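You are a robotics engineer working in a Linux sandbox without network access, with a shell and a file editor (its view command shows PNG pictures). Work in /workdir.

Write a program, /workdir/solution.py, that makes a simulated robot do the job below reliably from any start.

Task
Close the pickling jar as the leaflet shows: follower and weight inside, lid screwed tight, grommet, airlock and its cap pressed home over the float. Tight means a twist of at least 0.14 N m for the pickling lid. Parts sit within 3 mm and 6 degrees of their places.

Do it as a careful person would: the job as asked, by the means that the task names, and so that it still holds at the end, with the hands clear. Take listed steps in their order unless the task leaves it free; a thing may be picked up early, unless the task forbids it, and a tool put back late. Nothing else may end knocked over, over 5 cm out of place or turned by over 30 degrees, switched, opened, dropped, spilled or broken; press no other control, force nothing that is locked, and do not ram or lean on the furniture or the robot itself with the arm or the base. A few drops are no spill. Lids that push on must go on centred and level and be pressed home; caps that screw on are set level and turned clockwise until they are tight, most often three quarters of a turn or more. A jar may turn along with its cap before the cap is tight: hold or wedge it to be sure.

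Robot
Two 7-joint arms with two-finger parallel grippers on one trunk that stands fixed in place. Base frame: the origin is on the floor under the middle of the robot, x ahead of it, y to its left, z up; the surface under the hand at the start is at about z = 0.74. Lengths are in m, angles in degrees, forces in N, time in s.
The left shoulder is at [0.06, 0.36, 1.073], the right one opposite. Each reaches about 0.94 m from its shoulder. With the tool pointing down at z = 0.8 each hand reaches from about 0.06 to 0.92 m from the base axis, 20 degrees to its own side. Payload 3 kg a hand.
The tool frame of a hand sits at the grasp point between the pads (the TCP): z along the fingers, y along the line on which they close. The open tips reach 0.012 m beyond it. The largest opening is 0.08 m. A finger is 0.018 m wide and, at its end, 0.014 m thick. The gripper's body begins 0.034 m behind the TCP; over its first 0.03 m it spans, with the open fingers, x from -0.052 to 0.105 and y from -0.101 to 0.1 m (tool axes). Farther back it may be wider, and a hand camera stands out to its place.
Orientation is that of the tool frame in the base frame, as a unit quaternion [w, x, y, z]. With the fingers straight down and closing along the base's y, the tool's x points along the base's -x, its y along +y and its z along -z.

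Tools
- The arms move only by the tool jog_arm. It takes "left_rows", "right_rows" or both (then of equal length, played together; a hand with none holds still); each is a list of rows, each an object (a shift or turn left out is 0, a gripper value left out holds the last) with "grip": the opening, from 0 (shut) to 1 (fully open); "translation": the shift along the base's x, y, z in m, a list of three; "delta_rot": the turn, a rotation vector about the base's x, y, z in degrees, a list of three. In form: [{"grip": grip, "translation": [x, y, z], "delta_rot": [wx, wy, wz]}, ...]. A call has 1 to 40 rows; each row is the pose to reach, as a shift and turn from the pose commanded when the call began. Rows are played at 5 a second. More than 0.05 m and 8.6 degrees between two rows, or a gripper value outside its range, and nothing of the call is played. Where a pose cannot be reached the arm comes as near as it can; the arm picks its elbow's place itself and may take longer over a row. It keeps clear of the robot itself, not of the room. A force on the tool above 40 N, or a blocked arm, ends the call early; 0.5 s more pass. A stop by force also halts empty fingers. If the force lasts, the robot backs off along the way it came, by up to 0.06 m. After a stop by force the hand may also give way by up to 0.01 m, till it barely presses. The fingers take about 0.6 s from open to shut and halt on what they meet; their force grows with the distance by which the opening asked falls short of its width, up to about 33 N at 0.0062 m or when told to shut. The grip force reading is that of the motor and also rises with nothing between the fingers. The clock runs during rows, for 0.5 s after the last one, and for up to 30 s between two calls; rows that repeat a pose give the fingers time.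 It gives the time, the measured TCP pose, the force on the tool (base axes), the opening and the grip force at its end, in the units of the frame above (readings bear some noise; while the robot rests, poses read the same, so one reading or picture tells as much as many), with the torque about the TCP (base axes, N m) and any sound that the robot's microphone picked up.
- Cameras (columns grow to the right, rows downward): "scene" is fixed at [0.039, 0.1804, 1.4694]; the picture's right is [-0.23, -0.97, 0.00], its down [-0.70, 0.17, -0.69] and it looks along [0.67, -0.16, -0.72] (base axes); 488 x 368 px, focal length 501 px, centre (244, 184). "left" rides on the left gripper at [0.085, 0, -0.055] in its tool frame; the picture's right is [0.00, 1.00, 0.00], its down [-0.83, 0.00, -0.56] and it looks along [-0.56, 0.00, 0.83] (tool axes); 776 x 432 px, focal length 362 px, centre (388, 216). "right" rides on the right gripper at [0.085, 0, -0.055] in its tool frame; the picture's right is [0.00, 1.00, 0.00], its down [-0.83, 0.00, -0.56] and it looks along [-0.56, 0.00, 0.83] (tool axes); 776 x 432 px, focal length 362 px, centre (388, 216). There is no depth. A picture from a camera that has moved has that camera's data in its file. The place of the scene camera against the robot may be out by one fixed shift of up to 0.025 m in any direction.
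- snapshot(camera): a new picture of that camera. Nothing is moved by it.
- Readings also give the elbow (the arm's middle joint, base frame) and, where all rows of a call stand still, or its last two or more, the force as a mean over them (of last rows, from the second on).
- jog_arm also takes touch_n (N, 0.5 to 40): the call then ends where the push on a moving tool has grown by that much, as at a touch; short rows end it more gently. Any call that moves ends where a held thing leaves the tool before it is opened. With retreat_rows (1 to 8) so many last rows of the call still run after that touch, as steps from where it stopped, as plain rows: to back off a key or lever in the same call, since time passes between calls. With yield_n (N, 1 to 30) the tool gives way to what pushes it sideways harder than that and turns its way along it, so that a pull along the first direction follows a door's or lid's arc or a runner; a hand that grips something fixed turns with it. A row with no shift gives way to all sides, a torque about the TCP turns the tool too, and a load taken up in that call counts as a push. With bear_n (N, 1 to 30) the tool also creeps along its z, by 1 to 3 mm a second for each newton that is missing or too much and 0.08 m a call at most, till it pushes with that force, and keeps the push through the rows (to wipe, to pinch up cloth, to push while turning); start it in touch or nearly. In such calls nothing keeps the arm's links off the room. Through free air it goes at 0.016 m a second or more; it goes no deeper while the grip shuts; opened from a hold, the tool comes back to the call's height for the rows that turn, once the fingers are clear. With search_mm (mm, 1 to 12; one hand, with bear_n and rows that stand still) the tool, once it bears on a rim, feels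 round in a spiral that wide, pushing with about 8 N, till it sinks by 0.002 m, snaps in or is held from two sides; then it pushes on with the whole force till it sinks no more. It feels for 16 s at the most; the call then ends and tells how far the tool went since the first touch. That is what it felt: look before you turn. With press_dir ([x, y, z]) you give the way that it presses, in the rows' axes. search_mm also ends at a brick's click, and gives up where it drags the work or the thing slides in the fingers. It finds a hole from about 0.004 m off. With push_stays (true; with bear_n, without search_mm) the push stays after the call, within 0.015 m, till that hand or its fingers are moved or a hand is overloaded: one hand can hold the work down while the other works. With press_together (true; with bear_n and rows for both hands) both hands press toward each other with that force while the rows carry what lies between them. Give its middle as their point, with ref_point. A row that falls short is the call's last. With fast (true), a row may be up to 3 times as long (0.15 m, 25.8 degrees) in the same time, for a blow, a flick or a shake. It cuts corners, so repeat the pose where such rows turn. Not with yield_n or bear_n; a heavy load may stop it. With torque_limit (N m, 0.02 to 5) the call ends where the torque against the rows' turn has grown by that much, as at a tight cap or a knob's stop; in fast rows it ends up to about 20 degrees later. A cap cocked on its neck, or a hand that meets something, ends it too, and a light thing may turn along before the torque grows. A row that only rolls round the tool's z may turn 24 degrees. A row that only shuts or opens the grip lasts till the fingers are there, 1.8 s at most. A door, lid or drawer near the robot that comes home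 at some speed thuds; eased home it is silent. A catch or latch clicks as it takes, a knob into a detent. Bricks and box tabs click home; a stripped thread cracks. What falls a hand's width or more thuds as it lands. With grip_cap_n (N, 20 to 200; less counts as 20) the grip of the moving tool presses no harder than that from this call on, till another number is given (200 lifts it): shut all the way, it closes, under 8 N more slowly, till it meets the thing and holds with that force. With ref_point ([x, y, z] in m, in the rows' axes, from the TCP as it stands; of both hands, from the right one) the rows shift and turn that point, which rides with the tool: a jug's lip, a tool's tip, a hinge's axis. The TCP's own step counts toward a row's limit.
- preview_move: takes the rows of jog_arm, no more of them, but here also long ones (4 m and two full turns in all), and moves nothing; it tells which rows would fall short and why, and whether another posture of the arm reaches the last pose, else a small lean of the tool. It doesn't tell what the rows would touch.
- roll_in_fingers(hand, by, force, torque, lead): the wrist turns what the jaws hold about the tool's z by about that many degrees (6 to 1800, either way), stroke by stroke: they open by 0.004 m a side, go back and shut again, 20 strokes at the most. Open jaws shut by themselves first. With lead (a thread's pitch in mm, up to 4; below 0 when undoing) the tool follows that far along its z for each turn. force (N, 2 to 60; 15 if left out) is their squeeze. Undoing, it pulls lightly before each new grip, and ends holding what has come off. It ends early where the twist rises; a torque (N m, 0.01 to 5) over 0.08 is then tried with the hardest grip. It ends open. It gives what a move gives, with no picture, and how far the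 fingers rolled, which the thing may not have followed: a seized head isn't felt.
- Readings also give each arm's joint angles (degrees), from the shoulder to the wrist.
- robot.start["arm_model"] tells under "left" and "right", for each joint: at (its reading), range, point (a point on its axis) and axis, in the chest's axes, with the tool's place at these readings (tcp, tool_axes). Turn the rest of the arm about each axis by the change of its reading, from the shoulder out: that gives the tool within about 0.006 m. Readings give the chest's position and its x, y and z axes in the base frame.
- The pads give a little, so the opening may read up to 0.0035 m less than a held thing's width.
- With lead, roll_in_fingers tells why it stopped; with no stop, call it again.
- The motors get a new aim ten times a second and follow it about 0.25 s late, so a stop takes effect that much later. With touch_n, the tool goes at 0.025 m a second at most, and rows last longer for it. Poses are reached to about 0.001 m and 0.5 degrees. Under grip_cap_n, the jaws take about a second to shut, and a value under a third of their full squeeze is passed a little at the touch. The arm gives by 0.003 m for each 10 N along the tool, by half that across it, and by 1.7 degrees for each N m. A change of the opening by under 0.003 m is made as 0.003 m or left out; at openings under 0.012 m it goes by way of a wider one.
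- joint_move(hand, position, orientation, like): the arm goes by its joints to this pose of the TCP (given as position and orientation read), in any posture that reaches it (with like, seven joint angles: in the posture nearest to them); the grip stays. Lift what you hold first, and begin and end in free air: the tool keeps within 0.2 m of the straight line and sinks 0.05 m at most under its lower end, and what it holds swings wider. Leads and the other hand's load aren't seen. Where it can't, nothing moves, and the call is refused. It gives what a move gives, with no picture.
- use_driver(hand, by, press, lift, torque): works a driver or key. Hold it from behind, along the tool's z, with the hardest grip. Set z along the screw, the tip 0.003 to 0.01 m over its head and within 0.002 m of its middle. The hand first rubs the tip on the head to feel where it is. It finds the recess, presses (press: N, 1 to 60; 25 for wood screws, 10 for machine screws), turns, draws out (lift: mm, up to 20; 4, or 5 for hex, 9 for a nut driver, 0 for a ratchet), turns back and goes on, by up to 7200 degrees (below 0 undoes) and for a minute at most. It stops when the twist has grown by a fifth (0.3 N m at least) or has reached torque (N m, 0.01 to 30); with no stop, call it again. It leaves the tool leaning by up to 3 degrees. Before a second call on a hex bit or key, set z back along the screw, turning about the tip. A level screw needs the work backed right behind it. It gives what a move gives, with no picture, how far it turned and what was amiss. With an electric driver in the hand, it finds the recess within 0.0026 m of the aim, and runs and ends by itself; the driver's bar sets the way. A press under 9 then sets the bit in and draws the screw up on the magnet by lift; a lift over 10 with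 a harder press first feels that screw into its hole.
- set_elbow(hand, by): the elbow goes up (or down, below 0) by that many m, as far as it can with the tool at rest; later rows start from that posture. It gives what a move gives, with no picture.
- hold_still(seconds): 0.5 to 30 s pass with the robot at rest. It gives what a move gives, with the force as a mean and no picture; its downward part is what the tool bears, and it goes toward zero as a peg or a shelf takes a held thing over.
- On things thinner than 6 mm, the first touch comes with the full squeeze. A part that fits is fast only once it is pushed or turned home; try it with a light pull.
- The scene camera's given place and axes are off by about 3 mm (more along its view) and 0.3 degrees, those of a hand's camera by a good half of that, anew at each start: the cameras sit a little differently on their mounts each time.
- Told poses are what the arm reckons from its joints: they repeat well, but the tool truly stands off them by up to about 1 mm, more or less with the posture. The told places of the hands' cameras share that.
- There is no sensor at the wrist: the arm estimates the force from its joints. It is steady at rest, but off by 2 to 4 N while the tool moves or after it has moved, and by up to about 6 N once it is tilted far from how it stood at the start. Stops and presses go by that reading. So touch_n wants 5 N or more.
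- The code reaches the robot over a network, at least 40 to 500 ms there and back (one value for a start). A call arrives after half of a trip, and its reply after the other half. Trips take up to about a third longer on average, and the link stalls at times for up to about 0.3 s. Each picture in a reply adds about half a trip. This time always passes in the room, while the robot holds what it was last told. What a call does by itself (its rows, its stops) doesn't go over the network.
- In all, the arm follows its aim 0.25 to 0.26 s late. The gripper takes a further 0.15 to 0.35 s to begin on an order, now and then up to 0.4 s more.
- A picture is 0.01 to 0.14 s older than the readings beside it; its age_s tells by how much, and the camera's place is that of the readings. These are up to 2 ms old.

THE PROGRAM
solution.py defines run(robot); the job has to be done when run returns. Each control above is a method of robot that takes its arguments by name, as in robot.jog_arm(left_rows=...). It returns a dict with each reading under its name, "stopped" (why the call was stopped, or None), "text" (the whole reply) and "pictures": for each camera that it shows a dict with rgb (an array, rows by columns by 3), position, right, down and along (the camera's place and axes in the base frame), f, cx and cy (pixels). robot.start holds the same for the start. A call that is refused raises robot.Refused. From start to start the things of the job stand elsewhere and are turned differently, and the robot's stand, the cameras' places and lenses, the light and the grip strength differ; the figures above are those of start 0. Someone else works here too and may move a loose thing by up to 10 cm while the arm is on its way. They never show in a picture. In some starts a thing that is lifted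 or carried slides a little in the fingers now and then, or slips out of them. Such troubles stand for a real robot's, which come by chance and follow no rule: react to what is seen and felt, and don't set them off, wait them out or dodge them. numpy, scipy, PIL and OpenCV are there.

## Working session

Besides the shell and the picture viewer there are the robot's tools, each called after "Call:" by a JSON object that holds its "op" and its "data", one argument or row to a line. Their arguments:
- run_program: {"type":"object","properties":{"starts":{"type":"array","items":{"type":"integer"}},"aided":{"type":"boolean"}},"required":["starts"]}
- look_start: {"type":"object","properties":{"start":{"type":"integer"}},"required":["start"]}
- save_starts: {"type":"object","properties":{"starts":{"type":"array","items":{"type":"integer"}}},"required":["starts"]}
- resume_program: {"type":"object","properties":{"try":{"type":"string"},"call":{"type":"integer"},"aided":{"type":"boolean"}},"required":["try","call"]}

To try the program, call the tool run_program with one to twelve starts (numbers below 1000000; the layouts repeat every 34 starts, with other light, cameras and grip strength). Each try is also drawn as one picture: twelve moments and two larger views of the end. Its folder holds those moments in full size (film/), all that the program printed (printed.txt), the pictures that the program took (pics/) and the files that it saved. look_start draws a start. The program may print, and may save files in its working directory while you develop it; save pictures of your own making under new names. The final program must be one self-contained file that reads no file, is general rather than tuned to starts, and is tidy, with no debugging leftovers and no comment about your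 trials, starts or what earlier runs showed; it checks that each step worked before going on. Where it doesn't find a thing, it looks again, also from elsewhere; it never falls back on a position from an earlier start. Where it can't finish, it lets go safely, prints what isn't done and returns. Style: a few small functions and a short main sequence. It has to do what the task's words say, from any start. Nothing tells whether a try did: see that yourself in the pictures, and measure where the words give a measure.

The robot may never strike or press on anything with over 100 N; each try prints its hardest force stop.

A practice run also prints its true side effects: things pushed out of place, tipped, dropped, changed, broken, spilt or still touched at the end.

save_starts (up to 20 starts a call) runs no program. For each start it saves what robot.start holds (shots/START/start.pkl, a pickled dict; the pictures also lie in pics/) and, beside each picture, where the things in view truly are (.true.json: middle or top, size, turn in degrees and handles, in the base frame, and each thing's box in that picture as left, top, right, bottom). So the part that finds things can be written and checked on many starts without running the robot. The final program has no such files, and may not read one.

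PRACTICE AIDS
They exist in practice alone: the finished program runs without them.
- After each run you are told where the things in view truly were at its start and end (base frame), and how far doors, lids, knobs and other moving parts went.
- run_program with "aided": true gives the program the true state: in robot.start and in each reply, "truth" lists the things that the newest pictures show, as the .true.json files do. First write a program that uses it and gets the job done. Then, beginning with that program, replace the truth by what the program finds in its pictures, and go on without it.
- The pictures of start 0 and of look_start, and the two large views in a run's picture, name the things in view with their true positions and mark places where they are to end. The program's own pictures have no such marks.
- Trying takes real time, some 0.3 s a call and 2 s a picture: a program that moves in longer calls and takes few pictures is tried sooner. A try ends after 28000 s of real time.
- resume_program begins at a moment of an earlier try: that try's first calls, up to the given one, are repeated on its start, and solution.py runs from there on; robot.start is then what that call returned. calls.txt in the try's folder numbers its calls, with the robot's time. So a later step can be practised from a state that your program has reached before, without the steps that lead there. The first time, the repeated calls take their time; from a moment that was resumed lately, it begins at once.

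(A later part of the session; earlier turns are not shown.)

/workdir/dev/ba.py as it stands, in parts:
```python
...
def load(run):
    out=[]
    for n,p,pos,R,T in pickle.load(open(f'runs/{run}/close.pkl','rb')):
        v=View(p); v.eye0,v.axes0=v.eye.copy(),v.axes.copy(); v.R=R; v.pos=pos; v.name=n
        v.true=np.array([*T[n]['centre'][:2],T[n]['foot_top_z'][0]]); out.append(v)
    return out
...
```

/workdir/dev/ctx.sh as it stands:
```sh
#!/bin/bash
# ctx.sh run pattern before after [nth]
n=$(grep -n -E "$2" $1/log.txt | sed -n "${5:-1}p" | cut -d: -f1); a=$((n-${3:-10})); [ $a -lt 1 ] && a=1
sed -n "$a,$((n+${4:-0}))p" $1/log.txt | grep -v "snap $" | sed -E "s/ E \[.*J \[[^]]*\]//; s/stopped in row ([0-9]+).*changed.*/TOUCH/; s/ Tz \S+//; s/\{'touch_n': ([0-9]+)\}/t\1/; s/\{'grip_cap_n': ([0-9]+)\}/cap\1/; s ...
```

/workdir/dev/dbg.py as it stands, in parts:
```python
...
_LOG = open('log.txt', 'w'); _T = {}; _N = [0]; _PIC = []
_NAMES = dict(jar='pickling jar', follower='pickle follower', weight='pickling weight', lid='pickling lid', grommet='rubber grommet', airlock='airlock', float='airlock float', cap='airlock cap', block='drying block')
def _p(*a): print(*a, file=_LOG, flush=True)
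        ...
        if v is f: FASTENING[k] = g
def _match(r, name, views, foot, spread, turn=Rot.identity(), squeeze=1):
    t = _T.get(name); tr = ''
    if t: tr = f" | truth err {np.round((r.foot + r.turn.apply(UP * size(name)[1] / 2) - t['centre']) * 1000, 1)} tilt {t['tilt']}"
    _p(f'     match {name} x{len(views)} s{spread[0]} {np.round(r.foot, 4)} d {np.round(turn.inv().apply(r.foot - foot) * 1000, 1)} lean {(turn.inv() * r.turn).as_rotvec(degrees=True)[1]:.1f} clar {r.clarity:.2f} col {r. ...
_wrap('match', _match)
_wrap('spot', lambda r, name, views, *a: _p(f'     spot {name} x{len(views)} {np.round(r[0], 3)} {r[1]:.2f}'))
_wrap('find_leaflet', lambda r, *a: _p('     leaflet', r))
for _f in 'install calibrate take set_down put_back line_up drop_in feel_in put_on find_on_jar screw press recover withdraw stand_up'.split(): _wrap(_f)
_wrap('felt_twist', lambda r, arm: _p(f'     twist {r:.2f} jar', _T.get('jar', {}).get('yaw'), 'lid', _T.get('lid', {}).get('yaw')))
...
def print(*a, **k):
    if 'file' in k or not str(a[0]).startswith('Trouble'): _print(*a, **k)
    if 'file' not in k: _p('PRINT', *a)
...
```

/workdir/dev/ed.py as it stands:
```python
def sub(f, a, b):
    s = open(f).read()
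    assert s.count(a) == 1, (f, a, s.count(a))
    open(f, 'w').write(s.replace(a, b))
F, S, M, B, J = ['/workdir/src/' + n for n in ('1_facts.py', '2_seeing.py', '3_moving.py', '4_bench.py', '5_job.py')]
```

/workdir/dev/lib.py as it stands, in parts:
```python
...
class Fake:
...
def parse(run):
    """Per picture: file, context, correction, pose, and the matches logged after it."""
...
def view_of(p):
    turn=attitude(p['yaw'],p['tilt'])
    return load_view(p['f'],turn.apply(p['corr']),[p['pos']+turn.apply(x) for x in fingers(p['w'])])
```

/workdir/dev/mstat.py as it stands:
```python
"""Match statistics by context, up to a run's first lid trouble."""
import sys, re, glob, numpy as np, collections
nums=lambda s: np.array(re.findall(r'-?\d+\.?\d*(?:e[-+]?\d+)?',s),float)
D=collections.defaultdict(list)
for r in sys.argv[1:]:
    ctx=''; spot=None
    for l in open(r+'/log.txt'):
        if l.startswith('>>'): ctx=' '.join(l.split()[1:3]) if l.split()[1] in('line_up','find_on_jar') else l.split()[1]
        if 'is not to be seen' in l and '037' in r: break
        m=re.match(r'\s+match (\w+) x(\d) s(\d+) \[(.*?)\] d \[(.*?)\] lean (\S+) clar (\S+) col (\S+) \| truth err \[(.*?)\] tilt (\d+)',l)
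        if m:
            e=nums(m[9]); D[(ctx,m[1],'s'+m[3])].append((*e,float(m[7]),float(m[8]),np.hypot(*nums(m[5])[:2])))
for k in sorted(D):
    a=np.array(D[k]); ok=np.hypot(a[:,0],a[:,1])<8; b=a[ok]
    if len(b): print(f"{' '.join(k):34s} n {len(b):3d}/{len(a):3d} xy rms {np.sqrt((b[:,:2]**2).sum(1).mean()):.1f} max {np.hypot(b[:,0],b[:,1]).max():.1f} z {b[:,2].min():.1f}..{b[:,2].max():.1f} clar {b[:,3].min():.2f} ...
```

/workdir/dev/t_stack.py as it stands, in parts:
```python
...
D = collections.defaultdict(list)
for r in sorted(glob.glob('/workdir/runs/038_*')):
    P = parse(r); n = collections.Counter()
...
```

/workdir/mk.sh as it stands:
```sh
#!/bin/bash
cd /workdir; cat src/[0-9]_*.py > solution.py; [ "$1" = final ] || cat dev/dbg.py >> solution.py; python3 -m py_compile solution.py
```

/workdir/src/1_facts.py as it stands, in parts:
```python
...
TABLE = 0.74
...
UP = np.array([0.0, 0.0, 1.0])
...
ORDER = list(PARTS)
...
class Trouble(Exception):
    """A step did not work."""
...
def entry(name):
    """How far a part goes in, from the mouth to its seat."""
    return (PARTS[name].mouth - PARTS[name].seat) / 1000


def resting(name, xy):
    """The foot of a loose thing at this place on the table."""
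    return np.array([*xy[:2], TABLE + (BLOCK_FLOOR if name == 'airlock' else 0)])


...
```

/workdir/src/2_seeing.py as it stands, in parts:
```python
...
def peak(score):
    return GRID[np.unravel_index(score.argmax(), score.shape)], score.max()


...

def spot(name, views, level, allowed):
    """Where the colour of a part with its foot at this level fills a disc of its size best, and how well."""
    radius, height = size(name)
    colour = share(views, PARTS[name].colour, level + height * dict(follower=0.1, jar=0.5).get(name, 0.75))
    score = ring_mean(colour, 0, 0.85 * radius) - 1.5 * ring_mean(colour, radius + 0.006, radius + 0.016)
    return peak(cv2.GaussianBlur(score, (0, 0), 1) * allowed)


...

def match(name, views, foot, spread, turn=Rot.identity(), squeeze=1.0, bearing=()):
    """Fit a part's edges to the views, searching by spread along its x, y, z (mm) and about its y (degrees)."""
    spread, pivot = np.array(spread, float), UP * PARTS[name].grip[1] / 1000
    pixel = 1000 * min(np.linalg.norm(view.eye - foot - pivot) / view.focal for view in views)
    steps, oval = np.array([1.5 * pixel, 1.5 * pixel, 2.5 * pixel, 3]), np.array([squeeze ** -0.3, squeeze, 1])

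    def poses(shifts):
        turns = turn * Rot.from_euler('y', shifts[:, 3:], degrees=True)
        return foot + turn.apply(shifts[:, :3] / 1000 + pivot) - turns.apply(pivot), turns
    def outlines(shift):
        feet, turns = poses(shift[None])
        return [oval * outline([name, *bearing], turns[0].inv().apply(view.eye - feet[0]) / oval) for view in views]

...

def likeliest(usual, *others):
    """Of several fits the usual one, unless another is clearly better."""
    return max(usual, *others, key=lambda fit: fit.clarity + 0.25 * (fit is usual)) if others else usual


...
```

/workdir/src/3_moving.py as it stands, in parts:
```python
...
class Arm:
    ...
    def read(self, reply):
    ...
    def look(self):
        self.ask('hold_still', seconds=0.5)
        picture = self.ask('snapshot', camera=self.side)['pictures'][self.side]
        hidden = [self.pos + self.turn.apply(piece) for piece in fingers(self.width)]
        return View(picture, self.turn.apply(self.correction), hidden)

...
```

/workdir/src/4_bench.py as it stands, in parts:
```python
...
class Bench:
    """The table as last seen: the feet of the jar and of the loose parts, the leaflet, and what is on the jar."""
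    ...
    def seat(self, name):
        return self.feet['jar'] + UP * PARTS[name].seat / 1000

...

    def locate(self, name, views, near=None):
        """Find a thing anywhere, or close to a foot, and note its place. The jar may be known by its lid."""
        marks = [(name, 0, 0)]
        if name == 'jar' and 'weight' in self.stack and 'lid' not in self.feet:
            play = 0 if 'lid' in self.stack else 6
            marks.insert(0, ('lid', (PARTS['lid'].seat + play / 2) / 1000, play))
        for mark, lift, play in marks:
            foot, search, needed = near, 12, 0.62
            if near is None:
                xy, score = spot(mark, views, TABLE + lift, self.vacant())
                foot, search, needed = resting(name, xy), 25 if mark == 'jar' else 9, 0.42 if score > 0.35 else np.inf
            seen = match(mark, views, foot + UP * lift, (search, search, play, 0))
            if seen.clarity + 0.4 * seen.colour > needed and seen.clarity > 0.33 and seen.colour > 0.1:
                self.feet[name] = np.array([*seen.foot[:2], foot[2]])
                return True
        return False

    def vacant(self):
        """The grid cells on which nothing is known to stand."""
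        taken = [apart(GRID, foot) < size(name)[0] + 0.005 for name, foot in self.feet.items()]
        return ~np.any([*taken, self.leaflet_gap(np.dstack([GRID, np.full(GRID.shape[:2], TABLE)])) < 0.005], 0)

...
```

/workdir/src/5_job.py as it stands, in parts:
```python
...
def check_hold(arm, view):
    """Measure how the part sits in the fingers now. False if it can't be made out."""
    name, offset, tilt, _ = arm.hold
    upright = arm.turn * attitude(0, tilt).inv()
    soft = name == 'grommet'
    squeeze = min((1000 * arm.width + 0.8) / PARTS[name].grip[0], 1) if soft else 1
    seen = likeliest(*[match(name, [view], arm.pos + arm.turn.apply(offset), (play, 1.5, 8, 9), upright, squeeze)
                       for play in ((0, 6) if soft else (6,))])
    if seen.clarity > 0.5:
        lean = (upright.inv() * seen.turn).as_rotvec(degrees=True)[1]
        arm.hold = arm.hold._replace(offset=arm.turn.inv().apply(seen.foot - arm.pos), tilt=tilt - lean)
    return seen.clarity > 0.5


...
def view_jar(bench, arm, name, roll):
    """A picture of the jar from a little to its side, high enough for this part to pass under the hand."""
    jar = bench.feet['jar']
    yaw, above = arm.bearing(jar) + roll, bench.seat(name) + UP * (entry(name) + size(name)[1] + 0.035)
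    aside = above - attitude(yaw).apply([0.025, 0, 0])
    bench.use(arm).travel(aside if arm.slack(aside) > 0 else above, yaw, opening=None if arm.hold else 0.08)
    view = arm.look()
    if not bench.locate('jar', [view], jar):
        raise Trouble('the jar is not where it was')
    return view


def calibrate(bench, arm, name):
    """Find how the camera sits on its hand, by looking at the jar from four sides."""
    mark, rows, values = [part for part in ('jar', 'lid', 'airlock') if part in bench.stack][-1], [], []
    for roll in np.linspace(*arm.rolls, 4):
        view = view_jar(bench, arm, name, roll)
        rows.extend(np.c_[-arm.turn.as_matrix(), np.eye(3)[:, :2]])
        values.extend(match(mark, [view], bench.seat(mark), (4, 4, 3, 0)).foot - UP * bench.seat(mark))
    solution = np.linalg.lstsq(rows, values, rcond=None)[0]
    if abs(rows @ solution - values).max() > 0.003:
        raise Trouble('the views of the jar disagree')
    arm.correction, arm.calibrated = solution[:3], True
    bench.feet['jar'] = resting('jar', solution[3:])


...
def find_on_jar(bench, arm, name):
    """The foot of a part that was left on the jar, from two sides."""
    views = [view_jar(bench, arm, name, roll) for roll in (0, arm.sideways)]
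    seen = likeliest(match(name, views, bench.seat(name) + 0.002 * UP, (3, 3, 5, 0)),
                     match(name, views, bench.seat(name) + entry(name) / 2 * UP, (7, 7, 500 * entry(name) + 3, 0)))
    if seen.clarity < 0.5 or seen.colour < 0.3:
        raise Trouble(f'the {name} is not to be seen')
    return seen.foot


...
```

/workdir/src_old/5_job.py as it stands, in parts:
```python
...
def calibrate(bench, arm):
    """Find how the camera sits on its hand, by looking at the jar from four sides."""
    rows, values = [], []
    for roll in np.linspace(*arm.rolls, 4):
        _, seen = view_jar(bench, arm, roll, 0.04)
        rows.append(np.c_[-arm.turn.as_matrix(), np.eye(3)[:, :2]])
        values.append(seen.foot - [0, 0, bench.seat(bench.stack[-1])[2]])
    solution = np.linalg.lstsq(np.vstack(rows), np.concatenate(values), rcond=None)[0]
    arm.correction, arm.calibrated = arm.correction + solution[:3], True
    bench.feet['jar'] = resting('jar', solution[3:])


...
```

```bash
cd /workdir; PYTHONPATH=dev python3 - <<'P'
from ed import *
s = open(B).read()
a, b = s.index('    def locate(self'), s.index("    def vacant(self")
s = s[:a] + '''    def locate(self, name, views, near=None):
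        """Find a thing anywhere, or close to a foot, and note its place. The jar may bear its next part already."""
        foot = resting(name, spot(name, views, self.vacant())) if near is None else near
        search = 25 if near is None and name == 'jar' else 12
        loads = [ORDER[1:len(self.stack) + more] for more in (0, 1)] if name == 'jar' else [()]
        seen = clearest(match(name, views, foot, (search, search, 0, 0), load=load) for load in loads)
        found = seen.clarity > 0.36 and (name == 'jar' or seen.colour > 0.2)
        if found:
            self.feet[name] = seen.foot
        return found

''' + s[b:]
open(B, 'w').write(s)
sub(S, "bearing=()):", "load=()):")
sub(S, "[name, *bearing]", "[name, *load]")
sub(S, '''def spot(name, views, level, allowed):
    """Where the colour of a part with its foot at this level fills a disc of its size best, and how well."""''', '''def spot(name, views, allowed):
    """Where on the table the colour of a part fills a disc of its size best."""''')
sub(S, "level + height * dict(", "TABLE + height * dict(")
sub(S, "    return peak(cv2.GaussianBlur(score, (0, 0), 1) * allowed)\n", "    return peak(cv2.GaussianBlur(score, (0, 0), 1) * allowed)[0]\n")
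sub(S, '''def likeliest(usual, *others):
    """Of several fits the usual one, unless another is clearly better."""
    return max(usual, *others, key=lambda fit: fit.clarity + 0.25 * (fit is usual)) if others else usual
''', '''def clearest(fits, margin=0.0):
    """The clearest of several fits; the others have to beat the first by the margin."""
    fits = list(fits)
    return max(fits, key=lambda fit: fit.clarity + margin * (fit is fits[0]))
''')
sub(J, '''    seen = likeliest(*[match(name, [view], arm.pos + arm.turn.apply(offset), (play, 1.5, 8, 9), upright, squeeze)
                       for play in ((0, 6) if soft else (6,))])
''', '''    seen = clearest((match(name, [view], arm.pos + arm.turn.apply(offset), (play, 1.5, 8, 9), upright, squeeze)
                     for play in ((0, 6) if soft else (6,))), margin=0.25)
''')
sub(J, '''    view = arm.look()
    if not bench.locate('jar', [view], jar):
        raise Trouble('the jar is not where it was')
    return view
''', '''    view = arm.look()
    if not bench.locate('jar', [view], jar):
        raise Trouble('the jar is not where it was')
    return view
''')
sub(J, '''    seen = likeliest(match(name, views, bench.seat(name) + 0.002 * UP, (3, 3, 5, 0)),
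                     match(name, views, bench.seat(name) + entry(name) / 2 * UP, (7, 7, 500 * entry(name) + 3, 0)))
''', '''    seen = match(name, views, bench.seat(name) + entry(name) / 2 * UP, (7, 7, 500 * entry(name) + 3, 0))
''')
sub(J, '''    mark, rows, values = [part for part in ('jar', 'lid', 'airlock') if part in bench.stack][-1], [], []
''', '''    rows, values = [], []
''')
sub(J, "match(mark, [view], bench.seat(mark), (4, 4, 3, 0)).foot - UP * bench.seat(mark))", "match('jar', [view], bench.feet['jar'], (4, 4, 3, 0), load=bench.stack[1:]).foot - UP * TABLE)")
sub('/workdir/dev/dbg.py', "squeeze=1):", "squeeze=1, load=()):")
sub('/workdir/dev/dbg.py', "f'     match {name} x", "f'     match {name}{\"+\" + load[-1] if load else \"\"} x")
sub('/workdir/dev/dbg.py', "{np.round(r[0], 3)} {r[1]:.2f}'))", "{np.round(r, 3)}'))")
P
grep -h "find_on_jar" -A12 runs/038_*/log.txt | grep -E "match \w+ x2" | awk '{k=$2; if ($4=="s3") p=$0; else {split(p,a,"truth err"); split($0,b,"truth err"); if (a[2]!=b[2]) n[k]++; t[k]++}} END{for(k in t) print k, n[k], t[k]}'; python3 dev/mstat.py runs/038_* | grep -E "^(find_on_jar|line_up)" | grep -v "s12"
cat > dev/t_stack2.py <<'P'
from lib import *
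for r in sorted(glob.glob('/workdir/runs/038_*')):
    P = parse(r); part = 'follower'; seen = set()
    for i, p in enumerate(P):
        if p['ctx'].startswith(('line_up', 'find_on_jar')): part = p['ctx'].split()[1]; kind = p['ctx']
        if p['ctx'] == 'recover' and i >= 3 and all(q['ctx'] == 'recover' for q in P[i-3:i+1]) and (i == 3 or P[i-4]['ctx'] != 'recover'):
            if i > 3 and kind in seen: continue
            if i > 3: seen.add(kind)
            m = [m for m in p['matches'] if m[0] == ('jar' if ORDER.index(part) < 4 else 'lid')]
            if not m: continue
            b = Bench(Fake(0)); b.stack = ORDER[:ORDER.index(part)]; views = [view_of(q) for q in P[i-3:i+1]]
            t0 = time.time(); xy = spot('jar', views, 1)
            fits = [match('jar', views, resting('jar', xy), (25, 25, 0, 0), load=ORDER[1:len(b.stack) + more]) for more in (0, 1)]
            print(r[-7:], f'{kind if i > 3 else "first":20s}', 'spot', round(np.linalg.norm(xy - m[0][2][:2]) * 1000), *[f'| err {np.linalg.norm(s.foot[:2] - m[0][2][:2]) * 1000:.1f} clar {s.clarity:.2f}' for s in fits], f'{time.time() - t0:.1f}s')
P
cd dev; python3 t_stack2.py
```

```text
cap 1 3
weight 5 8
lid 9 27
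follower 6 8
airlock 4 15
grommet 13 19
float 3 6
find_on_jar airlock airlock s3     n  15/ 15 xy rms 0.7 max 1.1 z -0.5..0.6 clar 1.11..1.21 col 0.53 dmax 1
find_on_jar airlock airlock s7     n  15/ 15 xy rms 0.7 max 1.1 z -0.5..0.6 clar 1.11..1.21 col 0.53 dmax 1
find_on_jar cap cap s3             n   3/  3 xy rms 0.4 max 0.6 z -0.6..0.7 clar 1.47..1.47 col 0.93 dmax 0
find_on_jar cap cap s7             n   3/  3 xy rms 0.4 max 0.6 z -0.5..0.7 clar 1.47..1.47 col 0.94 dmax 0
find_on_jar float float s3         n   6/  6 xy rms 0.6 max 0.8 z -0.3..0.5 clar 1.24..1.29 col 0.57 dmax 1
find_on_jar float float s7         n   6/  6 xy rms 0.6 max 0.8 z -0.3..0.4 clar 1.24..1.29 col 0.57 dmax 1
find_on_jar follower follower s3   n   8/  8 xy rms 0.7 max 1.1 z -0.3..0.4 clar 1.06..1.15 col 0.67 dmax 2
find_on_jar follower follower s7   n   8/  8 xy rms 0.7 max 1.0 z -0.3..0.5 clar 1.06..1.15 col 0.67 dmax 2
find_on_jar grommet grommet s3     n  14/ 19 xy rms 0.9 max 1.3 z 0.1..1.0 clar 0.93..1.47 col 0.89 dmax 3
find_on_jar grommet grommet s7     n  14/ 19 xy rms 0.9 max 1.4 z 0.1..1.0 clar 0.93..1.47 col 0.89 dmax 3
find_on_jar lid lid s3             n  27/ 27 xy rms 0.7 max 1.2 z -0.4..1.0 clar 0.61..0.80 col 0.88 dmax 1
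find_on_jar lid lid s7             n  27/ 27 xy rms 0.7 max 1.2 z -0.5..1.0 clar 0.61..0.80 col 0.88 dmax 1
find_on_jar weight weight s3       n   8/  8 xy rms 0.4 max 0.7 z -0.5..0.4 clar 0.78..0.93 col 0.68 dmax 2
find_on_jar weight weight s7       n   8/  8 xy rms 0.4 max 0.7 z -0.5..0.4 clar 0.78..0.93 col 0.68 dmax 2
line_up airlock airlock s6         n   7/  7 xy rms 0.8 max 1.5 z -0.4..0.8 clar 0.70..0.73 col 0.94 dmax 2
line_up airlock grommet s4         n   7/  7 xy rms 1.0 max 1.4 z 0.0..0.0 clar 1.48..1.53 col 0.89 dmax 0
line_up cap airlock s4             n   6/  6 xy rms 0.8 max 1.1 z 0.0..0.0 clar 0.90..0.98 col 0.52 dmax 1
line_up cap cap s6                 n   6/  6 xy rms 0.7 max 1.1 z -0.4..0.5 clar 1.29..1.39 col 0.84 dmax 1
line_up float airlock s4           n   6/  6 xy rms 0.7 max 1.2 z 0.0..0.0 clar 1.18..1.25 col 0.52 dmax 1
line_up float float s6             n   6/  6 xy rms 0.9 max 1.2 z -0.4..0.6 clar 1.17..1.38 col 0.67 dmax 2
line_up follower follower s6       n   8/  8 xy rms 1.0 max 1.7 z -0.9..1.8 clar 0.73..0.80 col 0.29 dmax 2
line_up follower jar s4            n   8/  8 xy rms 0.8 max 1.7 z 0.0..0.0 clar 0.75..1.03 col 0.50 dmax 0
line_up grommet grommet s0         n   7/  7 xy rms 0.8 max 1.5 z -0.3..1.4 clar 0.90..1.01 col 0.84 dmax 0
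line_up grommet grommet s6         n   7/  7 xy rms 2.4 max 2.9 z -1.7..-0.3 clar 0.96..1.12 col 0.88 dmax 3
line_up grommet lid s4             n   7/  7 xy rms 1.1 max 1.5 z 0.0..0.0 clar 0.68..0.77 col 0.86 dmax 0
line_up lid jar s4                 n   8/  8 xy rms 0.5 max 0.7 z 0.0..0.0 clar 0.60..0.82 col 0.17 dmax 0
line_up lid lid s6                 n   8/  8 xy rms 0.7 max 0.8 z 0.2..0.9 clar 0.67..1.00 col 0.62 dmax 2
line_up weight follower s4         n   8/  8 xy rms 0.6 max 1.1 z 0.0..0.0 clar 1.03..1.10 col 0.69 dmax 1
line_up weight weight s6           n   8/  8 xy rms 0.6 max 0.8 z 0.0..0.8 clar 1.02..1.19 col 0.23 dmax 1
_start0 first                spot 6 | err 3.4 clar 0.64 | err 3.2 clar 0.53 0.7s
_start0 find_on_jar weight   spot 7 | err 1.7 clar 0.74 | err 1.9 clar 0.85 0.8s
_start0 find_on_jar airlock  spot 21 | err 2.1 clar 0.61 | err 2.1 clar 0.93 0.8s
_start0 find_on_jar float    spot 25 | err 1.9 clar 0.87 | err 1.7 clar 1.05 0.9s
_start0 line_up cap          spot 29 | err 1.8 clar 0.88 | err 3.1 clar 0.50 0.9s
_start0 find_on_jar cap      spot 25 | err 2.5 clar 0.51 | err 2.2 clar 1.06 0.9s
start13 first                spot 6 | err 1.3 clar 0.48 | err 1.1 clar 0.41 0.5s
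start13 find_on_jar grommet  spot 10 | err 0.8 clar 0.53 | err 0.9 clar 0.45 0.7s
start20 first                spot 1 | err 2.3 clar 0.51 | err 2.3 clar 0.41 0.6s
start20 find_on_jar airlock  spot 10 | err 2.2 clar 0.53 | err 1.3 clar 0.84 1.0s
start20 line_up float        spot 10 | err 1.6 clar 0.85 | err 1.5 clar 0.77 1.0s
start20 find_on_jar float    spot 10 | err 1.4 clar 0.79 | err 1.4 clar 0.99 1.0s
start20 find_on_jar cap      spot 9 | err 1.2 clar 0.49 | err 0.7 clar 1.01 1.0s
start22 first                spot 4 | err 4.2 clar 0.50 | err 4.1 clar 0.44 0.6s
start22 find_on_jar weight   spot 13 | err 0.5 clar 0.64 | err 0.5 clar 0.76 0.9s
start22 find_on_jar airlock  spot 23 | err 1.3 clar 0.56 | err 0.7 clar 0.87 1.0s
start22 line_up float        spot 18 | err 1.1 clar 0.70 | err 1.2 clar 0.64 1.1s
start22 find_on_jar float    spot 19 | err 0.8 clar 0.83 | err 1.1 clar 0.99 1.1s
start22 line_up cap          spot 23 | err 1.2 clar 0.84 | err 1.1 clar 0.51 1.0s
start22 find_on_jar cap      spot 21 | err 1.2 clar 0.57 | err 0.7 clar 1.05 1.0s
start29 first                spot 10 | err 4.5 clar 0.45 | err 4.6 clar 0.39 0.5s
start29 find_on_jar follower spot 23 | err 5.0 clar 0.44 | err 1.9 clar 0.52 0.6s
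start29 find_on_jar airlock  spot 22 | err 1.8 clar 0.56 | err 2.5 clar 0.71 0.9s
start29 find_on_jar float    spot 22 | err 2.1 clar 0.73 | err 1.8 clar 0.87 1.0s
start29 find_on_jar cap      spot 21 | err 2.3 clar 0.57 | err 2.9 clar 0.88 1.0s
start33 first                spot 4 | err 0.7 clar 0.46 | err 0.8 clar 0.41 0.6s
start33 find_on_jar cap      spot 15 | err 1.1 clar 0.49 | err 1.5 clar 0.87 1.0s
_start5 first                spot 7 | err 2.3 clar 0.43 | err 2.2 clar 0.37 0.5s
_start5 find_on_jar airlock  spot 26 | err 1.8 clar 0.46 | err 2.2 clar 0.57 0.8s
_start8 first                spot 5 | err 2.4 clar 0.55 | err 2.4 clar 0.48 0.4s
_start8 find_on_jar airlock  spot 6 | err 2.4 clar 0.57 | err 2.4 clar 0.50 0.5s
```

```bash
cd /workdir; sed -i "s/search = 25 if near is None/search = 35 if near is None/" src/4_bench.py; ./mk.sh; cat > dev/sum.sh <<'P'
#!/bin/bash
for r in runs/$1_*; do echo "$r: $(grep -h '^!!' $r/log.txt | cut -c12-70 | uniq -c | tr -s ' ' | tr '\n' ';')"; echo "   heard: $(grep -oE '^#[0-9]+|heard: (snap|pop|thud|click|crack)[a-z, ]{0,6}' $r/log.txt | grep -B1 heard | grep -v '^--' | tr '\n' ' ' | sed 's/heard: //g') | twists $(grep -h '  twist' $r/log.txt | awk '{printf "%s ", $2}') | searches $(grep -c search_mm $r/log.txt)"; grep -h "hardest" $r/log.txt | tail -1 | grep -oE "hardest.*"; done
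P
chmod +x dev/sum.sh; dev/sum.sh 038 | grep heard
```

```text
   heard: #167 thud stopp #334 snap #477 snap  | twists -0.02 0.08 0.18 0.33 0.38  | searches 2
   heard: #315 thud stopp  | twists -0.06 0.03 -0.18 0.08 -0.04 0.29 0.13 0.05 0.21 0.25 0.12 0.37  | searches 0
   heard: #305 snap #386 snap  | twists 0.03 0.01 0.00 0.08 0.10 0.31 0.38  | searches 2
   heard: #305 snap #387 snap  | twists -0.01 0.27 -0.04 0.16 0.19 0.43  | searches 1
   heard: #347 snap #430 snap #768 snap  | twists -0.04 -0.03 -0.08 0.00 0.04 -0.03 0.20 0.29 0.30  | searches 1
   heard: #334 snap #385 snap  | twists 0.04 -0.02 0.10 0.17 0.22 0.23  | searches 1
   heard: #377 snap  | twists 0.02 0.05 0.09 0.04 0.25 0.16 0.26 0.15 0.13 0.08 0.19 0.27 0.32 0.12 0.22 0.23 0.17  | searches 0
   heard: #339 snap #391 snap #470 snap  | twists 0.06 0.01 -0.01 0.17 0.17 0.28  | searches 2
```

Call:
{"op": "run_program", "data": {
  "starts": [2,4,7,9,11,14,15,16,19,21,24,28],
  "aided": true
}}

```text
start 2: the program ran to its end; ended at 966 s after 480 calls; force stops 0; side effects: none; picture: runs/039_start2/film.png
truly, at the start (base frame, m): pickling jar middle [0.567, 0.052, 0.81], turned -50.0 degrees; pickle follower middle [0.579, 0.193, 0.755], turned -114.0 degrees; pickling weight middle [0.794, 0.053, 0.749], turned -122.0 degrees; airlock float middle [0.425, -0.018, 0.755], turned 121.0 degrees; pickling lid middle [0.688, 0.12, 0.751], turned -109.0 degrees; rubber grommet middle [0.799, 0.223, 0.749], turned 53.0 degrees; airlock middle [0.446, 0.052, 0.777], turned 163.0 degrees; airlock cap middle [0.479, 0.218, 0.746], turned -165.0 degrees; pickling jar leaflet middle [0.639, -0.216, 0.873], turned 164.0 degrees; drying block middle [0.446, 0.052, 0.75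], turned 163.0 degrees
truly, at the end (base frame, m): pickling jar middle [0.579, 0.046, 0.81], turned -104.0 degrees; pickle follower middle [0.579, 0.047, 0.863], turned 129.0 degrees; airlock float middle [0.579, 0.047, 0.929], turned 91.0 degrees; pickling lid middle [0.579, 0.046, 0.878], turned -92.0 degrees; rubber grommet middle [0.579, 0.046, 0.89], turned -56.0 degrees; airlock middle [0.579, 0.046, 0.916], turned 78.0 degrees; airlock cap middle [0.579, 0.046, 0.946], turned 92.0 degrees
The jar is closed.

start 4: the program ran to its end; ended at 1008 s after 545 calls; force stops 0; side effects: none; picture: runs/039_start4/film.png
truly, at the start (base frame, m): pickling jar middle [0.624, -0.118, 0.81], turned -159.0 degrees; pickle follower middle [0.802, 0.013, 0.755], turned 24.0 degrees; pickling weight middle [0.471, 0.002, 0.749], turned -87.0 degrees; airlock float middle [0.701, -0.005, 0.755], turned 147.0 degrees; pickling lid middle [0.575, 0.02, 0.751], turned 54.0 degrees; rubber grommet middle [0.409, -0.058, 0.749], turned 46.0 degrees; airlock middle [0.506, -0.079, 0.777], turned -156.0 degrees; airlock cap middle [0.452, 0.092, 0.746], turned -37.0 degrees; pickling jar leaflet middle [0.688, -0.369, 0.873], turned -172.0 degrees; drying block middle [0.506, -0.079, 0.75], turned -156.0 degrees
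truly, at the end (base frame, m): pickling jar middle [0.634, -0.125, 0.81], turned 174.0 degrees; pickle follower middle [0.634, -0.124, 0.863], turned -129.0 degrees; airlock float middle [0.634, -0.124, 0.929], turned 94.0 degrees; pickling lid middle [0.634, -0.125, 0.878], turned 154.0 degrees; rubber grommet middle [0.634, -0.125, 0.89], turned -33.0 degrees; airlock middle [0.634, -0.125, 0.916], turned 124.0 degrees; airlock cap middle [0.634, -0.125, 0.946], turned -142.0 degrees
The jar is closed.

start 7: the program ran to its end; ended at 755 s after 424 calls; force stops 0; side effects: none; picture: runs/039_start7/film.png
truly, at the start (base frame, m): pickling jar middle [0.52, 0.155, 0.81], turned -144.0 degrees; pickle follower middle [0.454, -0.11, 0.755], turned -134.0 degrees; pickling weight middle [0.706, -0.021, 0.749], turned -45.0 degrees; airlock float middle [0.574, -0.064, 0.755], turned 65.0 degrees; pickling lid middle [0.712, 0.088, 0.751], turned 30.0 degrees; rubber grommet middle [0.389, 0.076, 0.749], turned 146.0 degrees; airlock middle [0.509, 0.024, 0.777], turned -170.0 degrees; airlock cap middle [0.307, 0.115, 0.746], turned -8.0 degrees; pickling jar leaflet middle [0.492, -0.271, 0.873], turned 179.0 degrees
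truly, at the end (base frame, m): pickling jar middle [0.525, 0.156, 0.81], turned -153.0 degrees; pickle follower middle [0.525, 0.155, 0.863], turned 179.0 degrees; pickling weight middle [0.524, 0.155, 0.861], turned -137.0 degrees; airlock float middle [0.525, 0.155, 0.929], turned -9.0 degrees; pickling lid middle [0.525, 0.156, 0.878], turned 108.0 degrees; rubber grommet middle [0.525, 0.156, 0.89], turned 44.0 degrees; airlock middle [0.525, 0.156, 0.916], turned 131.0 degrees; airlock cap middle [0.525, 0.156, 0.946], turned -77.0 degrees
The jar is closed.

start 9: the program ran to its end; ended at 122 s after 95 calls; force stops 0; side effects: none; picture: runs/039_start9/film.png
truly, at the start (base frame, m): pickling jar middle [0.51, 0.068, 0.81], turned 100.0 degrees; pickle follower middle [0.616, 0.004, 0.755], turned -174.0 degrees; pickling weight middle [0.798, -0.023, 0.749], turned -159.0 degrees; airlock float middle [0.588, -0.074, 0.755], turned 157.0 degrees; pickling lid middle [0.703, 0.076, 0.751], turned 128.0 degrees; rubber grommet middle [0.393, 0.079, 0.749], turned -80.0 degrees; airlock middle [0.447, -0.038, 0.777], turned 180.0 degrees; airlock cap middle [0.454, 0.168, 0.746], turned -31.0 degrees; pickling jar leaflet middle [0.634, -0.257, 0.873], turned 165.0 degrees; drying block middle [0.447, -0.038, 0.75], turned 180.0 degrees
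truly, at the end (base frame, m): pickling jar middle [0.51, 0.068, 0.81], turned 100.0 degrees; pickle follower middle [0.616, 0.004, 0.755], turned -174.0 degrees; pickling weight middle [0.798, -0.023, 0.749], turned -159.0 degrees; airlock float middle [0.588, -0.074, 0.755], turned 157.0 degrees; pickling lid middle [0.703, 0.076, 0.751], turned 128.0 degrees; rubber grommet middle [0.393, 0.079, 0.749], turned -80.0 degrees; airlock middle [0.447, -0.038, 0.777], turned 180.0 degrees; airlock cap middle [0.454, 0.168, 0.746], turned -31.0 degrees
Not done: follower, weight, lid, grommet, airlock, float, cap

start 11: the program ran to its end; ended at 130 s after 94 calls; force stops 0; side effects: none; picture: runs/039_start11/film.png
truly, at the start (base frame, m): pickling jar middle [0.543, 0.04, 0.81], turned 91.0 degrees; pickle follower middle [0.688, -0.039, 0.755], turned -74.0 degrees; pickling weight middle [0.775, -0.001, 0.749], turned 110.0 degrees; airlock float middle [0.518, 0.125, 0.755], turned -133.0 degrees; pickling lid middle [0.552, -0.074, 0.751], turned 57.0 degrees; rubber grommet middle [0.467, -0.117, 0.749], turned -14.0 degrees; airlock middle [0.448, -0.004, 0.777], turned -173.0 degrees; airlock cap middle [0.363, -0.025, 0.746], turned -144.0 degrees; pickling jar leaflet middle [0.593, -0.27, 0.873], turned 179.0 degrees; drying block middle [0.448, -0.004, 0.75], turned -173.0 degrees
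truly, at the end (base frame, m): pickling jar middle [0.543, 0.04, 0.81], turned 91.0 degrees; pickle follower middle [0.688, -0.039, 0.755], turned -74.0 degrees; pickling weight middle [0.775, -0.001, 0.749], turned 110.0 degrees; airlock float middle [0.518, 0.125, 0.755], turned -133.0 degrees; pickling lid middle [0.552, -0.074, 0.751], turned 57.0 degrees; rubber grommet middle [0.467, -0.117, 0.749], turned -14.0 degrees; airlock middle [0.448, -0.004, 0.777], turned -173.0 degrees; airlock cap middle [0.363, -0.025, 0.746], turned -144.0 degrees
Not done: follower, weight, lid, grommet, airlock, float, cap

start 14: the program ran to its end; ended at 841 s after 441 calls; force stops 0; side effects: none; picture: runs/039_start14/film.png
truly, at the start (base frame, m): pickling jar middle [0.449, 0.049, 0.81], turned 173.0 degrees; pickle follower middle [0.725, -0.044, 0.755], turned -89.0 degrees; pickling weight middle [0.705, 0.092, 0.749], turned 171.0 degrees; airlock float middle [0.783, 0.099, 0.755], turned -83.0 degrees; pickling lid middle [0.622, 0.093, 0.751], turned 49.0 degrees; rubber grommet middle [0.351, 0.05, 0.749], turned 61.0 degrees; airlock middle [0.445, -0.092, 0.777], turned -164.0 degrees; airlock cap middle [0.6, -0.019, 0.746], turned -120.0 degrees; pickling jar leaflet middle [0.57, -0.291, 0.873], turned -174.0 degrees; drying block middle [0.445, -0.092, 0.75], turned -164.0 degrees
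truly, at the end (base frame, m): pickling jar middle [0.454, 0.045, 0.81], turned 145.0 degrees; pickle follower middle [0.454, 0.044, 0.863], turned -5.0 degrees; pickling weight middle [0.454, 0.044, 0.861], turned 37.0 degrees; airlock float middle [0.454, 0.044, 0.929], turned 168.0 degrees; pickling lid middle [0.454, 0.045, 0.878], turned 100.0 degrees; rubber grommet middle [0.454, 0.045, 0.89], turned -16.0 degrees; airlock middle [0.454, 0.045, 0.916], turned 117.0 degrees; airlock cap middle [0.454, 0.045, 0.946], turned -22.0 degrees
The jar is closed.

start 15: the program ran to its end; ended at 775 s after 404 calls; force stops 0; side effects: none; picture: runs/039_start15/film.png
truly, at the start (base frame, m): pickling jar middle [0.644, 0.006, 0.81], turned -78.0 degrees; pickle follower middle [0.687, 0.142, 0.755], turned -142.0 degrees; pickling weight middle [0.741, -0.018, 0.749], turned -172.0 degrees; airlock float middle [0.422, 0.027, 0.755], turned 4.0 degrees; pickling lid middle [0.793, 0.111, 0.751], turned 14.0 degrees; rubber grommet middle [0.484, 0.065, 0.749], turned 59.0 degrees; airlock middle [0.534, -0.061, 0.777], turned -149.0 degrees; airlock cap middle [0.517, 0.135, 0.746], turned 99.0 degrees; pickling jar leaflet middle [0.635, -0.272, 0.873], turned -171.0 degrees; drying block middle [0.534, -0.061, 0.75], turned -149.0 degrees
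truly, at the end (base frame, m): pickling jar middle [0.656, 0.004, 0.81], turned -90.0 degrees; pickle follower middle [0.656, 0.003, 0.863], turned 162.0 degrees; pickling weight middle [0.656, 0.003, 0.861], turned -140.0 degrees; airlock float middle [0.655, 0.004, 0.929], turned -76.0 degrees; pickling lid middle [0.656, 0.004, 0.878], turned 79.0 degrees; rubber grommet middle [0.656, 0.004, 0.89], turned -26.0 degrees; airlock middle [0.656, 0.004, 0.916], turned 104.0 degrees; airlock cap middle [0.656, 0.004, 0.946], turned 4.0 degrees
The jar is closed.

start 16: the program ran to its end; ended at 858 s after 435 calls; force stops 0; side effects: none; picture: runs/039_start16/film.png
truly, at the start (base frame, m): pickling jar middle [0.537, -0.066, 0.81], turned 31.0 degrees; pickle follower middle [0.783, -0.148, 0.755], turned -56.0 degrees; pickling weight middle [0.765, 0.055, 0.749], turned -43.0 degrees; airlock float middle [0.379, 0.02, 0.755], turned -48.0 degrees; pickling lid middle [0.597, 0.121, 0.751], turned -23.0 degrees; rubber grommet middle [0.63, -0.129, 0.749], turned -71.0 degrees; airlock middle [0.377, -0.102, 0.777], turned 165.0 degrees; airlock cap middle [0.318, 0.005, 0.746], turned -129.0 degrees; pickling jar leaflet middle [0.514, -0.325, 0.873], turned -172.0 degrees
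truly, at the end (base frame, m): pickling jar middle [0.55, -0.07, 0.81], turned 3.0 degrees; pickle follower middle [0.549, -0.07, 0.863], turned 14.0 degrees; airlock float middle [0.551, -0.069, 0.929], turned -177.0 degrees; pickling lid middle [0.55, -0.07, 0.878], turned 28.0 degrees; rubber grommet middle [0.55, -0.07, 0.89], turned -18.0 degrees; airlock middle [0.55, -0.07, 0.916], turned 90.0 degrees; airlock cap middle [0.55, -0.07, 0.946], turned 153.0 degrees
The jar is closed.

start 19: the program ran to its end; ended at 961 s after 519 calls; force stops 0; side effects: none; picture: runs/039_start19/film.png
truly, at the start (base frame, m): pickling jar middle [0.576, -0.096, 0.81], turned -54.0 degrees; pickle follower middle [0.717, -0.014, 0.755], turned -133.0 degrees; pickling weight middle [0.63, 0.057, 0.749], turned 40.0 degrees; airlock float middle [0.528, 0.104, 0.755], turned -13.0 degrees; pickling lid middle [0.714, -0.112, 0.751], turned -124.0 degrees; rubber grommet middle [0.557, 0.019, 0.749], turned 116.0 degrees; airlock middle [0.457, 0.012, 0.777], turned -150.0 degrees; airlock cap middle [0.403, -0.093, 0.746], turned 166.0 degrees; drying block middle [0.457, 0.012, 0.75], turned -150.0 degrees; pickling jar leaflet middle [0.563, -0.332, 0.873], turned -165.0 degrees
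truly, at the end (base frame, m): pickling jar middle [0.582, -0.062, 0.81], turned -123.0 degrees; pickle follower middle [0.583, -0.061, 0.863], turned 47.0 degrees; pickling weight middle [0.583, -0.061, 0.861], turned 172.0 degrees; airlock float middle [0.581, -0.061, 0.929], turned 52.0 degrees; pickling lid middle [0.582, -0.062, 0.878], turned -41.0 degrees; rubber grommet middle [0.582, -0.062, 0.89], turned 173.0 degrees; airlock middle [0.582, -0.062, 0.916], turned -48.0 degrees; airlock cap middle [0.582, -0.062, 0.946], turned -116.0 degrees
The jar is closed.

start 21: the program ran to its end; ended at 764 s after 428 calls; force stops 0; side effects: none; picture: runs/039_start21/film.png
truly, at the start (base frame, m): pickling jar middle [0.704, 0.127, 0.81], turned -20.0 degrees; pickle follower middle [0.473, -0.124, 0.755], turned -174.0 degrees; pickling weight middle [0.495, 0.093, 0.749], turned 97.0 degrees; airlock float middle [0.408, 0.137, 0.755], turned -123.0 degrees; pickling lid middle [0.702, 0.012, 0.751], turned 27.0 degrees; rubber grommet middle [0.358, 0.051, 0.749], turned -70.0 degrees; airlock middle [0.465, -0.04, 0.777], turned 150.0 degrees; airlock cap middle [0.301, 0.16, 0.746], turned 4.0 degrees; pickling jar leaflet middle [0.492, -0.284, 0.873], turned 178.0 degrees
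truly, at the end (base frame, m): pickling jar middle [0.714, 0.131, 0.81], turned -49.0 degrees; pickle follower middle [0.715, 0.13, 0.863], turned 168.0 degrees; pickling weight middle [0.715, 0.13, 0.861], turned 6.0 degrees; airlock float middle [0.715, 0.131, 0.929], turned 161.0 degrees; pickling lid middle [0.714, 0.131, 0.878], turned 52.0 degrees; rubber grommet middle [0.714, 0.131, 0.89], turned -105.0 degrees; airlock middle [0.714, 0.131, 0.916], turned 85.0 degrees; airlock cap middle [0.714, 0.131, 0.946], turned -66.0 degrees
The jar is closed.

start 24: the program ran to its end; ended at 763 s after 376 calls; force stops 0; side effects: none; picture: runs/039_start24/film.png
truly, at the start (base frame, m): pickling jar middle [0.65, -0.091, 0.81], turned 101.0 degrees; pickle follower middle [0.687, -0.183, 0.755], turned 88.0 degrees; pickling weight middle [0.771, -0.141, 0.749], turned 114.0 degrees; airlock float middle [0.773, -0.036, 0.755], turned 129.0 degrees; pickling lid middle [0.438, 0.006, 0.751], turned 146.0 degrees; rubber grommet middle [0.555, -0.114, 0.749], turned 23.0 degrees; airlock middle [0.472, -0.171, 0.777], turned -178.0 degrees; airlock cap middle [0.532, 0.007, 0.746], turned 50.0 degrees; pickling jar leaflet middle [0.672, -0.368, 0.873], turned 169.0 degrees; drying block middle [0.472, -0.171, 0.75], turned -178.0 degrees
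truly, at the end (base frame, m): pickling jar middle [0.65, -0.091, 0.81], turned 101.0 degrees; pickle follower middle [0.65, -0.09, 0.863], turned 149.0 degrees; pickling weight middle [0.651, -0.089, 0.861], turned -122.0 degrees; airlock float middle [0.72, 0.009, 0.755], turned 155.0 degrees; pickling lid middle [0.381, 0.043, 0.751], turned -4.0 degrees; rubber grommet middle [0.54, -0.111, 0.749], turned 23.0 degrees; airlock middle [0.472, -0.171, 0.777], turned -178.0 degrees; airlock cap middle [0.532, 0.007, 0.746], turned 50.0 degrees
Not done: lid, grommet, airlock, float, cap

start 28: the program ran to its end; ended at 581 s after 284 calls; force stops 0; side effects: none; picture: runs/039_start28/film.png
truly, at the start (base frame, m): pickling jar middle [0.694, 0.032, 0.81], turned -176.0 degrees; pickle follower middle [0.812, -0.013, 0.755], turned 2.0 degrees; pickling weight middle [0.529, 0.185, 0.749], turned -37.0 degrees; airlock float middle [0.456, 0.169, 0.755], turned 1.0 degrees; pickling lid middle [0.645, 0.161, 0.751], turned 170.0 degrees; rubber grommet middle [0.602, -0.071, 0.749], turned 166.0 degrees; airlock middle [0.475, 0.044, 0.777], turned -145.0 degrees; airlock cap middle [0.493, -0.087, 0.746], turned 132.0 degrees; pickling jar leaflet middle [0.716, -0.27, 0.873], turned 177.0 degrees; drying block middle [0.475, 0.044, 0.75], turned -145.0 degrees
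truly, at the end (base frame, m): pickling jar middle [0.706, 0.069, 0.81], turned -173.0 degrees; pickle follower middle [0.781, -0.046, 0.752], turned 133.0 degrees; pickling weight middle [0.529, 0.185, 0.749], turned -37.0 degrees; airlock float middle [0.456, 0.169, 0.755], turned 1.0 degrees; pickling lid middle [0.645, 0.161, 0.751], turned 170.0 degrees; rubber grommet middle [0.602, -0.071, 0.749], turned 166.0 degrees; airlock middle [0.475, 0.044, 0.777], turned -145.0 degrees; airlock cap middle [0.493, -0.087, 0.746], turned 132.0 degrees
Not done: follower, weight, lid, grommet, airlock, float, cap
```

```bash
cd /workdir; dev/sum.sh 039; echo "== 9"; dev/ctx.sh runs/039_start9 TROUBLE 14 | cut -c1-170; echo "== 24"; dev/ctx.sh runs/039_start24 TROUBLE 9 | cut -c1-170; grep END runs/039_start24/log.txt | cut -c1-330;  echo "== 28"; dev/ctx.sh runs/039_start28 TROUBLE 9 | cut -c1-170; grep END runs/039_start28/log.txt | cut -c1-130
```

```text
runs/039_start11:  6 recover the table is not to be seen;
   heard:  | twists  | searches 0
runs/039_start14: 
   heard: #301 snap #350 snap #429 snap  | twists 0.05 0.18 0.44  | searches 0
runs/039_start15: 
   heard: #260 snap #312 snap #392 snap  | twists 0.03 0.01 0.08 0.11 0.45  | searches 3
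runs/039_start16:  1 line_up the lid slipped out of the fingers;
   heard: #121 thud stopp #291 snap #343 snap #423 snap  | twists 0.00 0.11 0.09 0.23 0.29  | searches 1
runs/039_start19:  1 take the lid is not where it was;
   heard: #376 snap #427 snap #507 snap  | twists 0.04 0.00 -0.02 -0.01 0.05 0.15 0.22 0.21 0.21 0.11 0.31  | searches 2
runs/039_start2:  1 find_on_jar the jar is not where it was;
   heard: #339 snap #390 snap #468 snap  | twists -0.01 0.02 0.03 0.13 0.19 0.26 0.44 0.44  | searches 1
runs/039_start21:  1 take the lid is not where it was;
   heard: #286 snap #338 snap #416 snap  | twists 0.03 0.10 0.01 0.21 0.13 0.34  | searches 0
runs/039_start24:  2 line_up the lid slipped out of the fingers; 3 line_up the lid has shifted in the fingers; 1 recover the jar is not to be seen;
   heard: #167 thud stopp  | twists  | searches 1
runs/039_start28:  1 take the follower is not where it was; 1 take the fingers did not get down to the follower; 4 take the follower is not where it was;
   heard: #170 thud  | twists  | searches 0
runs/039_start4:  1 take the follower is not where it was; 4 find_on_jar the jar is not where it was;
   heard: #402 snap #454 snap #533 snap  | twists 0.19 0.14 0.21 0.37  | searches 2
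runs/039_start7:  1 line_up the follower slipped out of the fingers;
   heard: #283 snap #333 snap #412 snap  | twists -0.01 0.08 0.07 0.15 0.40  | searches 1
runs/039_start9:  6 recover the table is not to be seen;
   heard:  | twists  | searches 0
== 9
>> recover
#1 1.0 l [0.5819, 0.2541, 1.1345] yaw -0.1 tilt 0.1,-0.0 F [0.0, 0.0, 0.1] w 0.0801 g 0.0 cap200
#2 2.5 l [0.5816, 0.2542, 1.1697] yaw -0.1 tilt 0.1,-0.0 F [0.4, -0.6, -3.2] w 0.0801 g 0.0 
#3 3.5 r [0.5458, -0.166, 1.0899] yaw -0.0 tilt 0.1,0.0 F [0.3, -0.1, -0.4] w 0.0801 g 0.0 
#4 5.9 r [0.2494, -0.4197, 1.3034] yaw 0.1 tilt -0.1,-0.2 F [1.4, -0.5, -1.0] w 0.0801 g 0.1 SWING
#5 6.9 l [0.5816, 0.2541, 1.1693] yaw -0.1 tilt 0.1,-0.0 F [0.8, -0.2, -1.4] w 0.0801 g 0.1 cap200
#6 8.9 l [0.3995, 0.02, 1.1997] yaw -15.0 tilt 9.9,-0.3 F [2.3, 2.5, -0.7] w 0.0801 g 0.2 SWING
#9 12.7 l [0.4194, 0.0397, 1.1995] yaw -90.0 tilt 22.1,0.1 F [0.6, -0.8, -0.9] w 0.0801 g 0.1 SWING
#12 16.0 l [0.6404, 0.0202, 1.1697] yaw -90.0 tilt 21.8,-0.1 F [1.2, 0.8, -0.6] w 0.0801 g 0.0 SWING
#15 19.4 l [0.6201, 0.1502, 1.1696] yaw -140.2 tilt 14.9,-0.1 F [0.5, -0.3, -0.4] w 0.0801 g 0.1 SWING
!! TROUBLE recover the table is not to be seen
== 24
 match lid x1 s12 [0.4378 0.0061 0.74 ] d [-0.4 0. 0. ] clar 1.03 col 0.84 | err [-0.2 0.1 0. ] tilt 0
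#161 340.6 r [0.4387, 0.0066, 0.7674] yaw 44.2 tilt -0.1,-0.1 F [-0.6, -1.6, -0.8] w 0.08 g 0.2 t7
#162 341.7 r [0.4377, 0.0057, 0.7608] yaw 43.8 tilt -0.2,0.2 F [-1.2, -3.0, -1.3] w 0.08 g 0.1 t7
#163 342.5 r [0.4373, 0.0064, 0.7587] yaw 44.3 tilt -0.2,-0.2 F [-2.1, -3.4, -1.7] w 0.08 g 0.0 t7
#164 343.3 r [0.4379, 0.0053, 0.7552] yaw 44.0 tilt 0.3,0.1 F [-0.8, -2.0, -1.4] w 0.08 g 0.0 t7
#165 345.2 r [0.4379, 0.0056, 0.7553] yaw 44.0 tilt 0.3,0.1 F [-0.2, -2.4, -1.8] w 0.0601 g 32.7 cap200
#166 346.3 r [0.4378, 0.0056, 0.7707] yaw 44.0 tilt 0.3,0.1 F [-1.2, -2.8, -2.7] w 0.0601 g 33.1 
>> line_up lid
#167 348.1 r [0.4378, 0.0051, 0.9392] yaw 44.0 tilt -0.0,0.1 F [1.7, -0.4, 0.9] w 0.0164 g 0.0 heard: thud stopped in row 6 (right hand): the held thing left the tool; th
!! TROUBLE line_up the lid slipped out of the fingers
END {'jar': ([0.65, -0.091, 0.81], 0), 'follower': ([0.65, -0.09, 0.863], 0), 'weight': ([0.651, -0.089, 0.861], 0), 'float': ([0.72, 0.009, 0.755], 0), 'lid': ([0.381, 0.043, 0.751], 180), 'grommet': ([0.54, -0.111, 0.749], 0), 'airlock': ([0.472, -0.171, 0.777], 0), 'cap': ([0.532, 0.007, 0.746], 0), 'block': ([0.472, -0.171, 
== 28
 correction [ 2.25 2.16 -2.1 ]
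>> put_on follower
>> take follower gap 15 right yaw -21 tilt 0
#93 201.5 r [0.6877, 0.0542, 1.0894] yaw -137.4 tilt 0.0,0.0 F [0.0, 0.5, -0.1] w 0.0799 g 0.1 
#94 207.5 r [0.5633, -0.1385, 1.093] yaw -21.3 tilt 0.2,0.2 F [-0.4, 0.2, -0.2] w 0.0799 g 0.0 SWING
#95 209.8 r [0.7648, -0.0499, 1.0304] yaw -21.3 tilt -0.0,-0.2 F [1.7, 0.7, -0.4] w 0.0277 g 0.1 
#96 219.0 r [0.7648, -0.05, 0.8189] yaw -21.3 tilt -0.2,-0.2 F [-0.3, 0.4, 0.7] w 0.0277 g 0.0 t15
 match follower x1 s12 [ 0.7549 -0.0459 0.74 ] d [-10.1 4.1 0. ] clar 0.09 col 0.00 | err [-97.1 -28.9 0. ] tilt 0
!! TROUBLE take the follower is not where it was
END {'jar': ([0.706, 0.069, 0.81], 0), 'follower': ([0.781, -0.046, 0.752], 123), 'weight': ([0.529, 0.185, 0.749], 0), 'float': (
```

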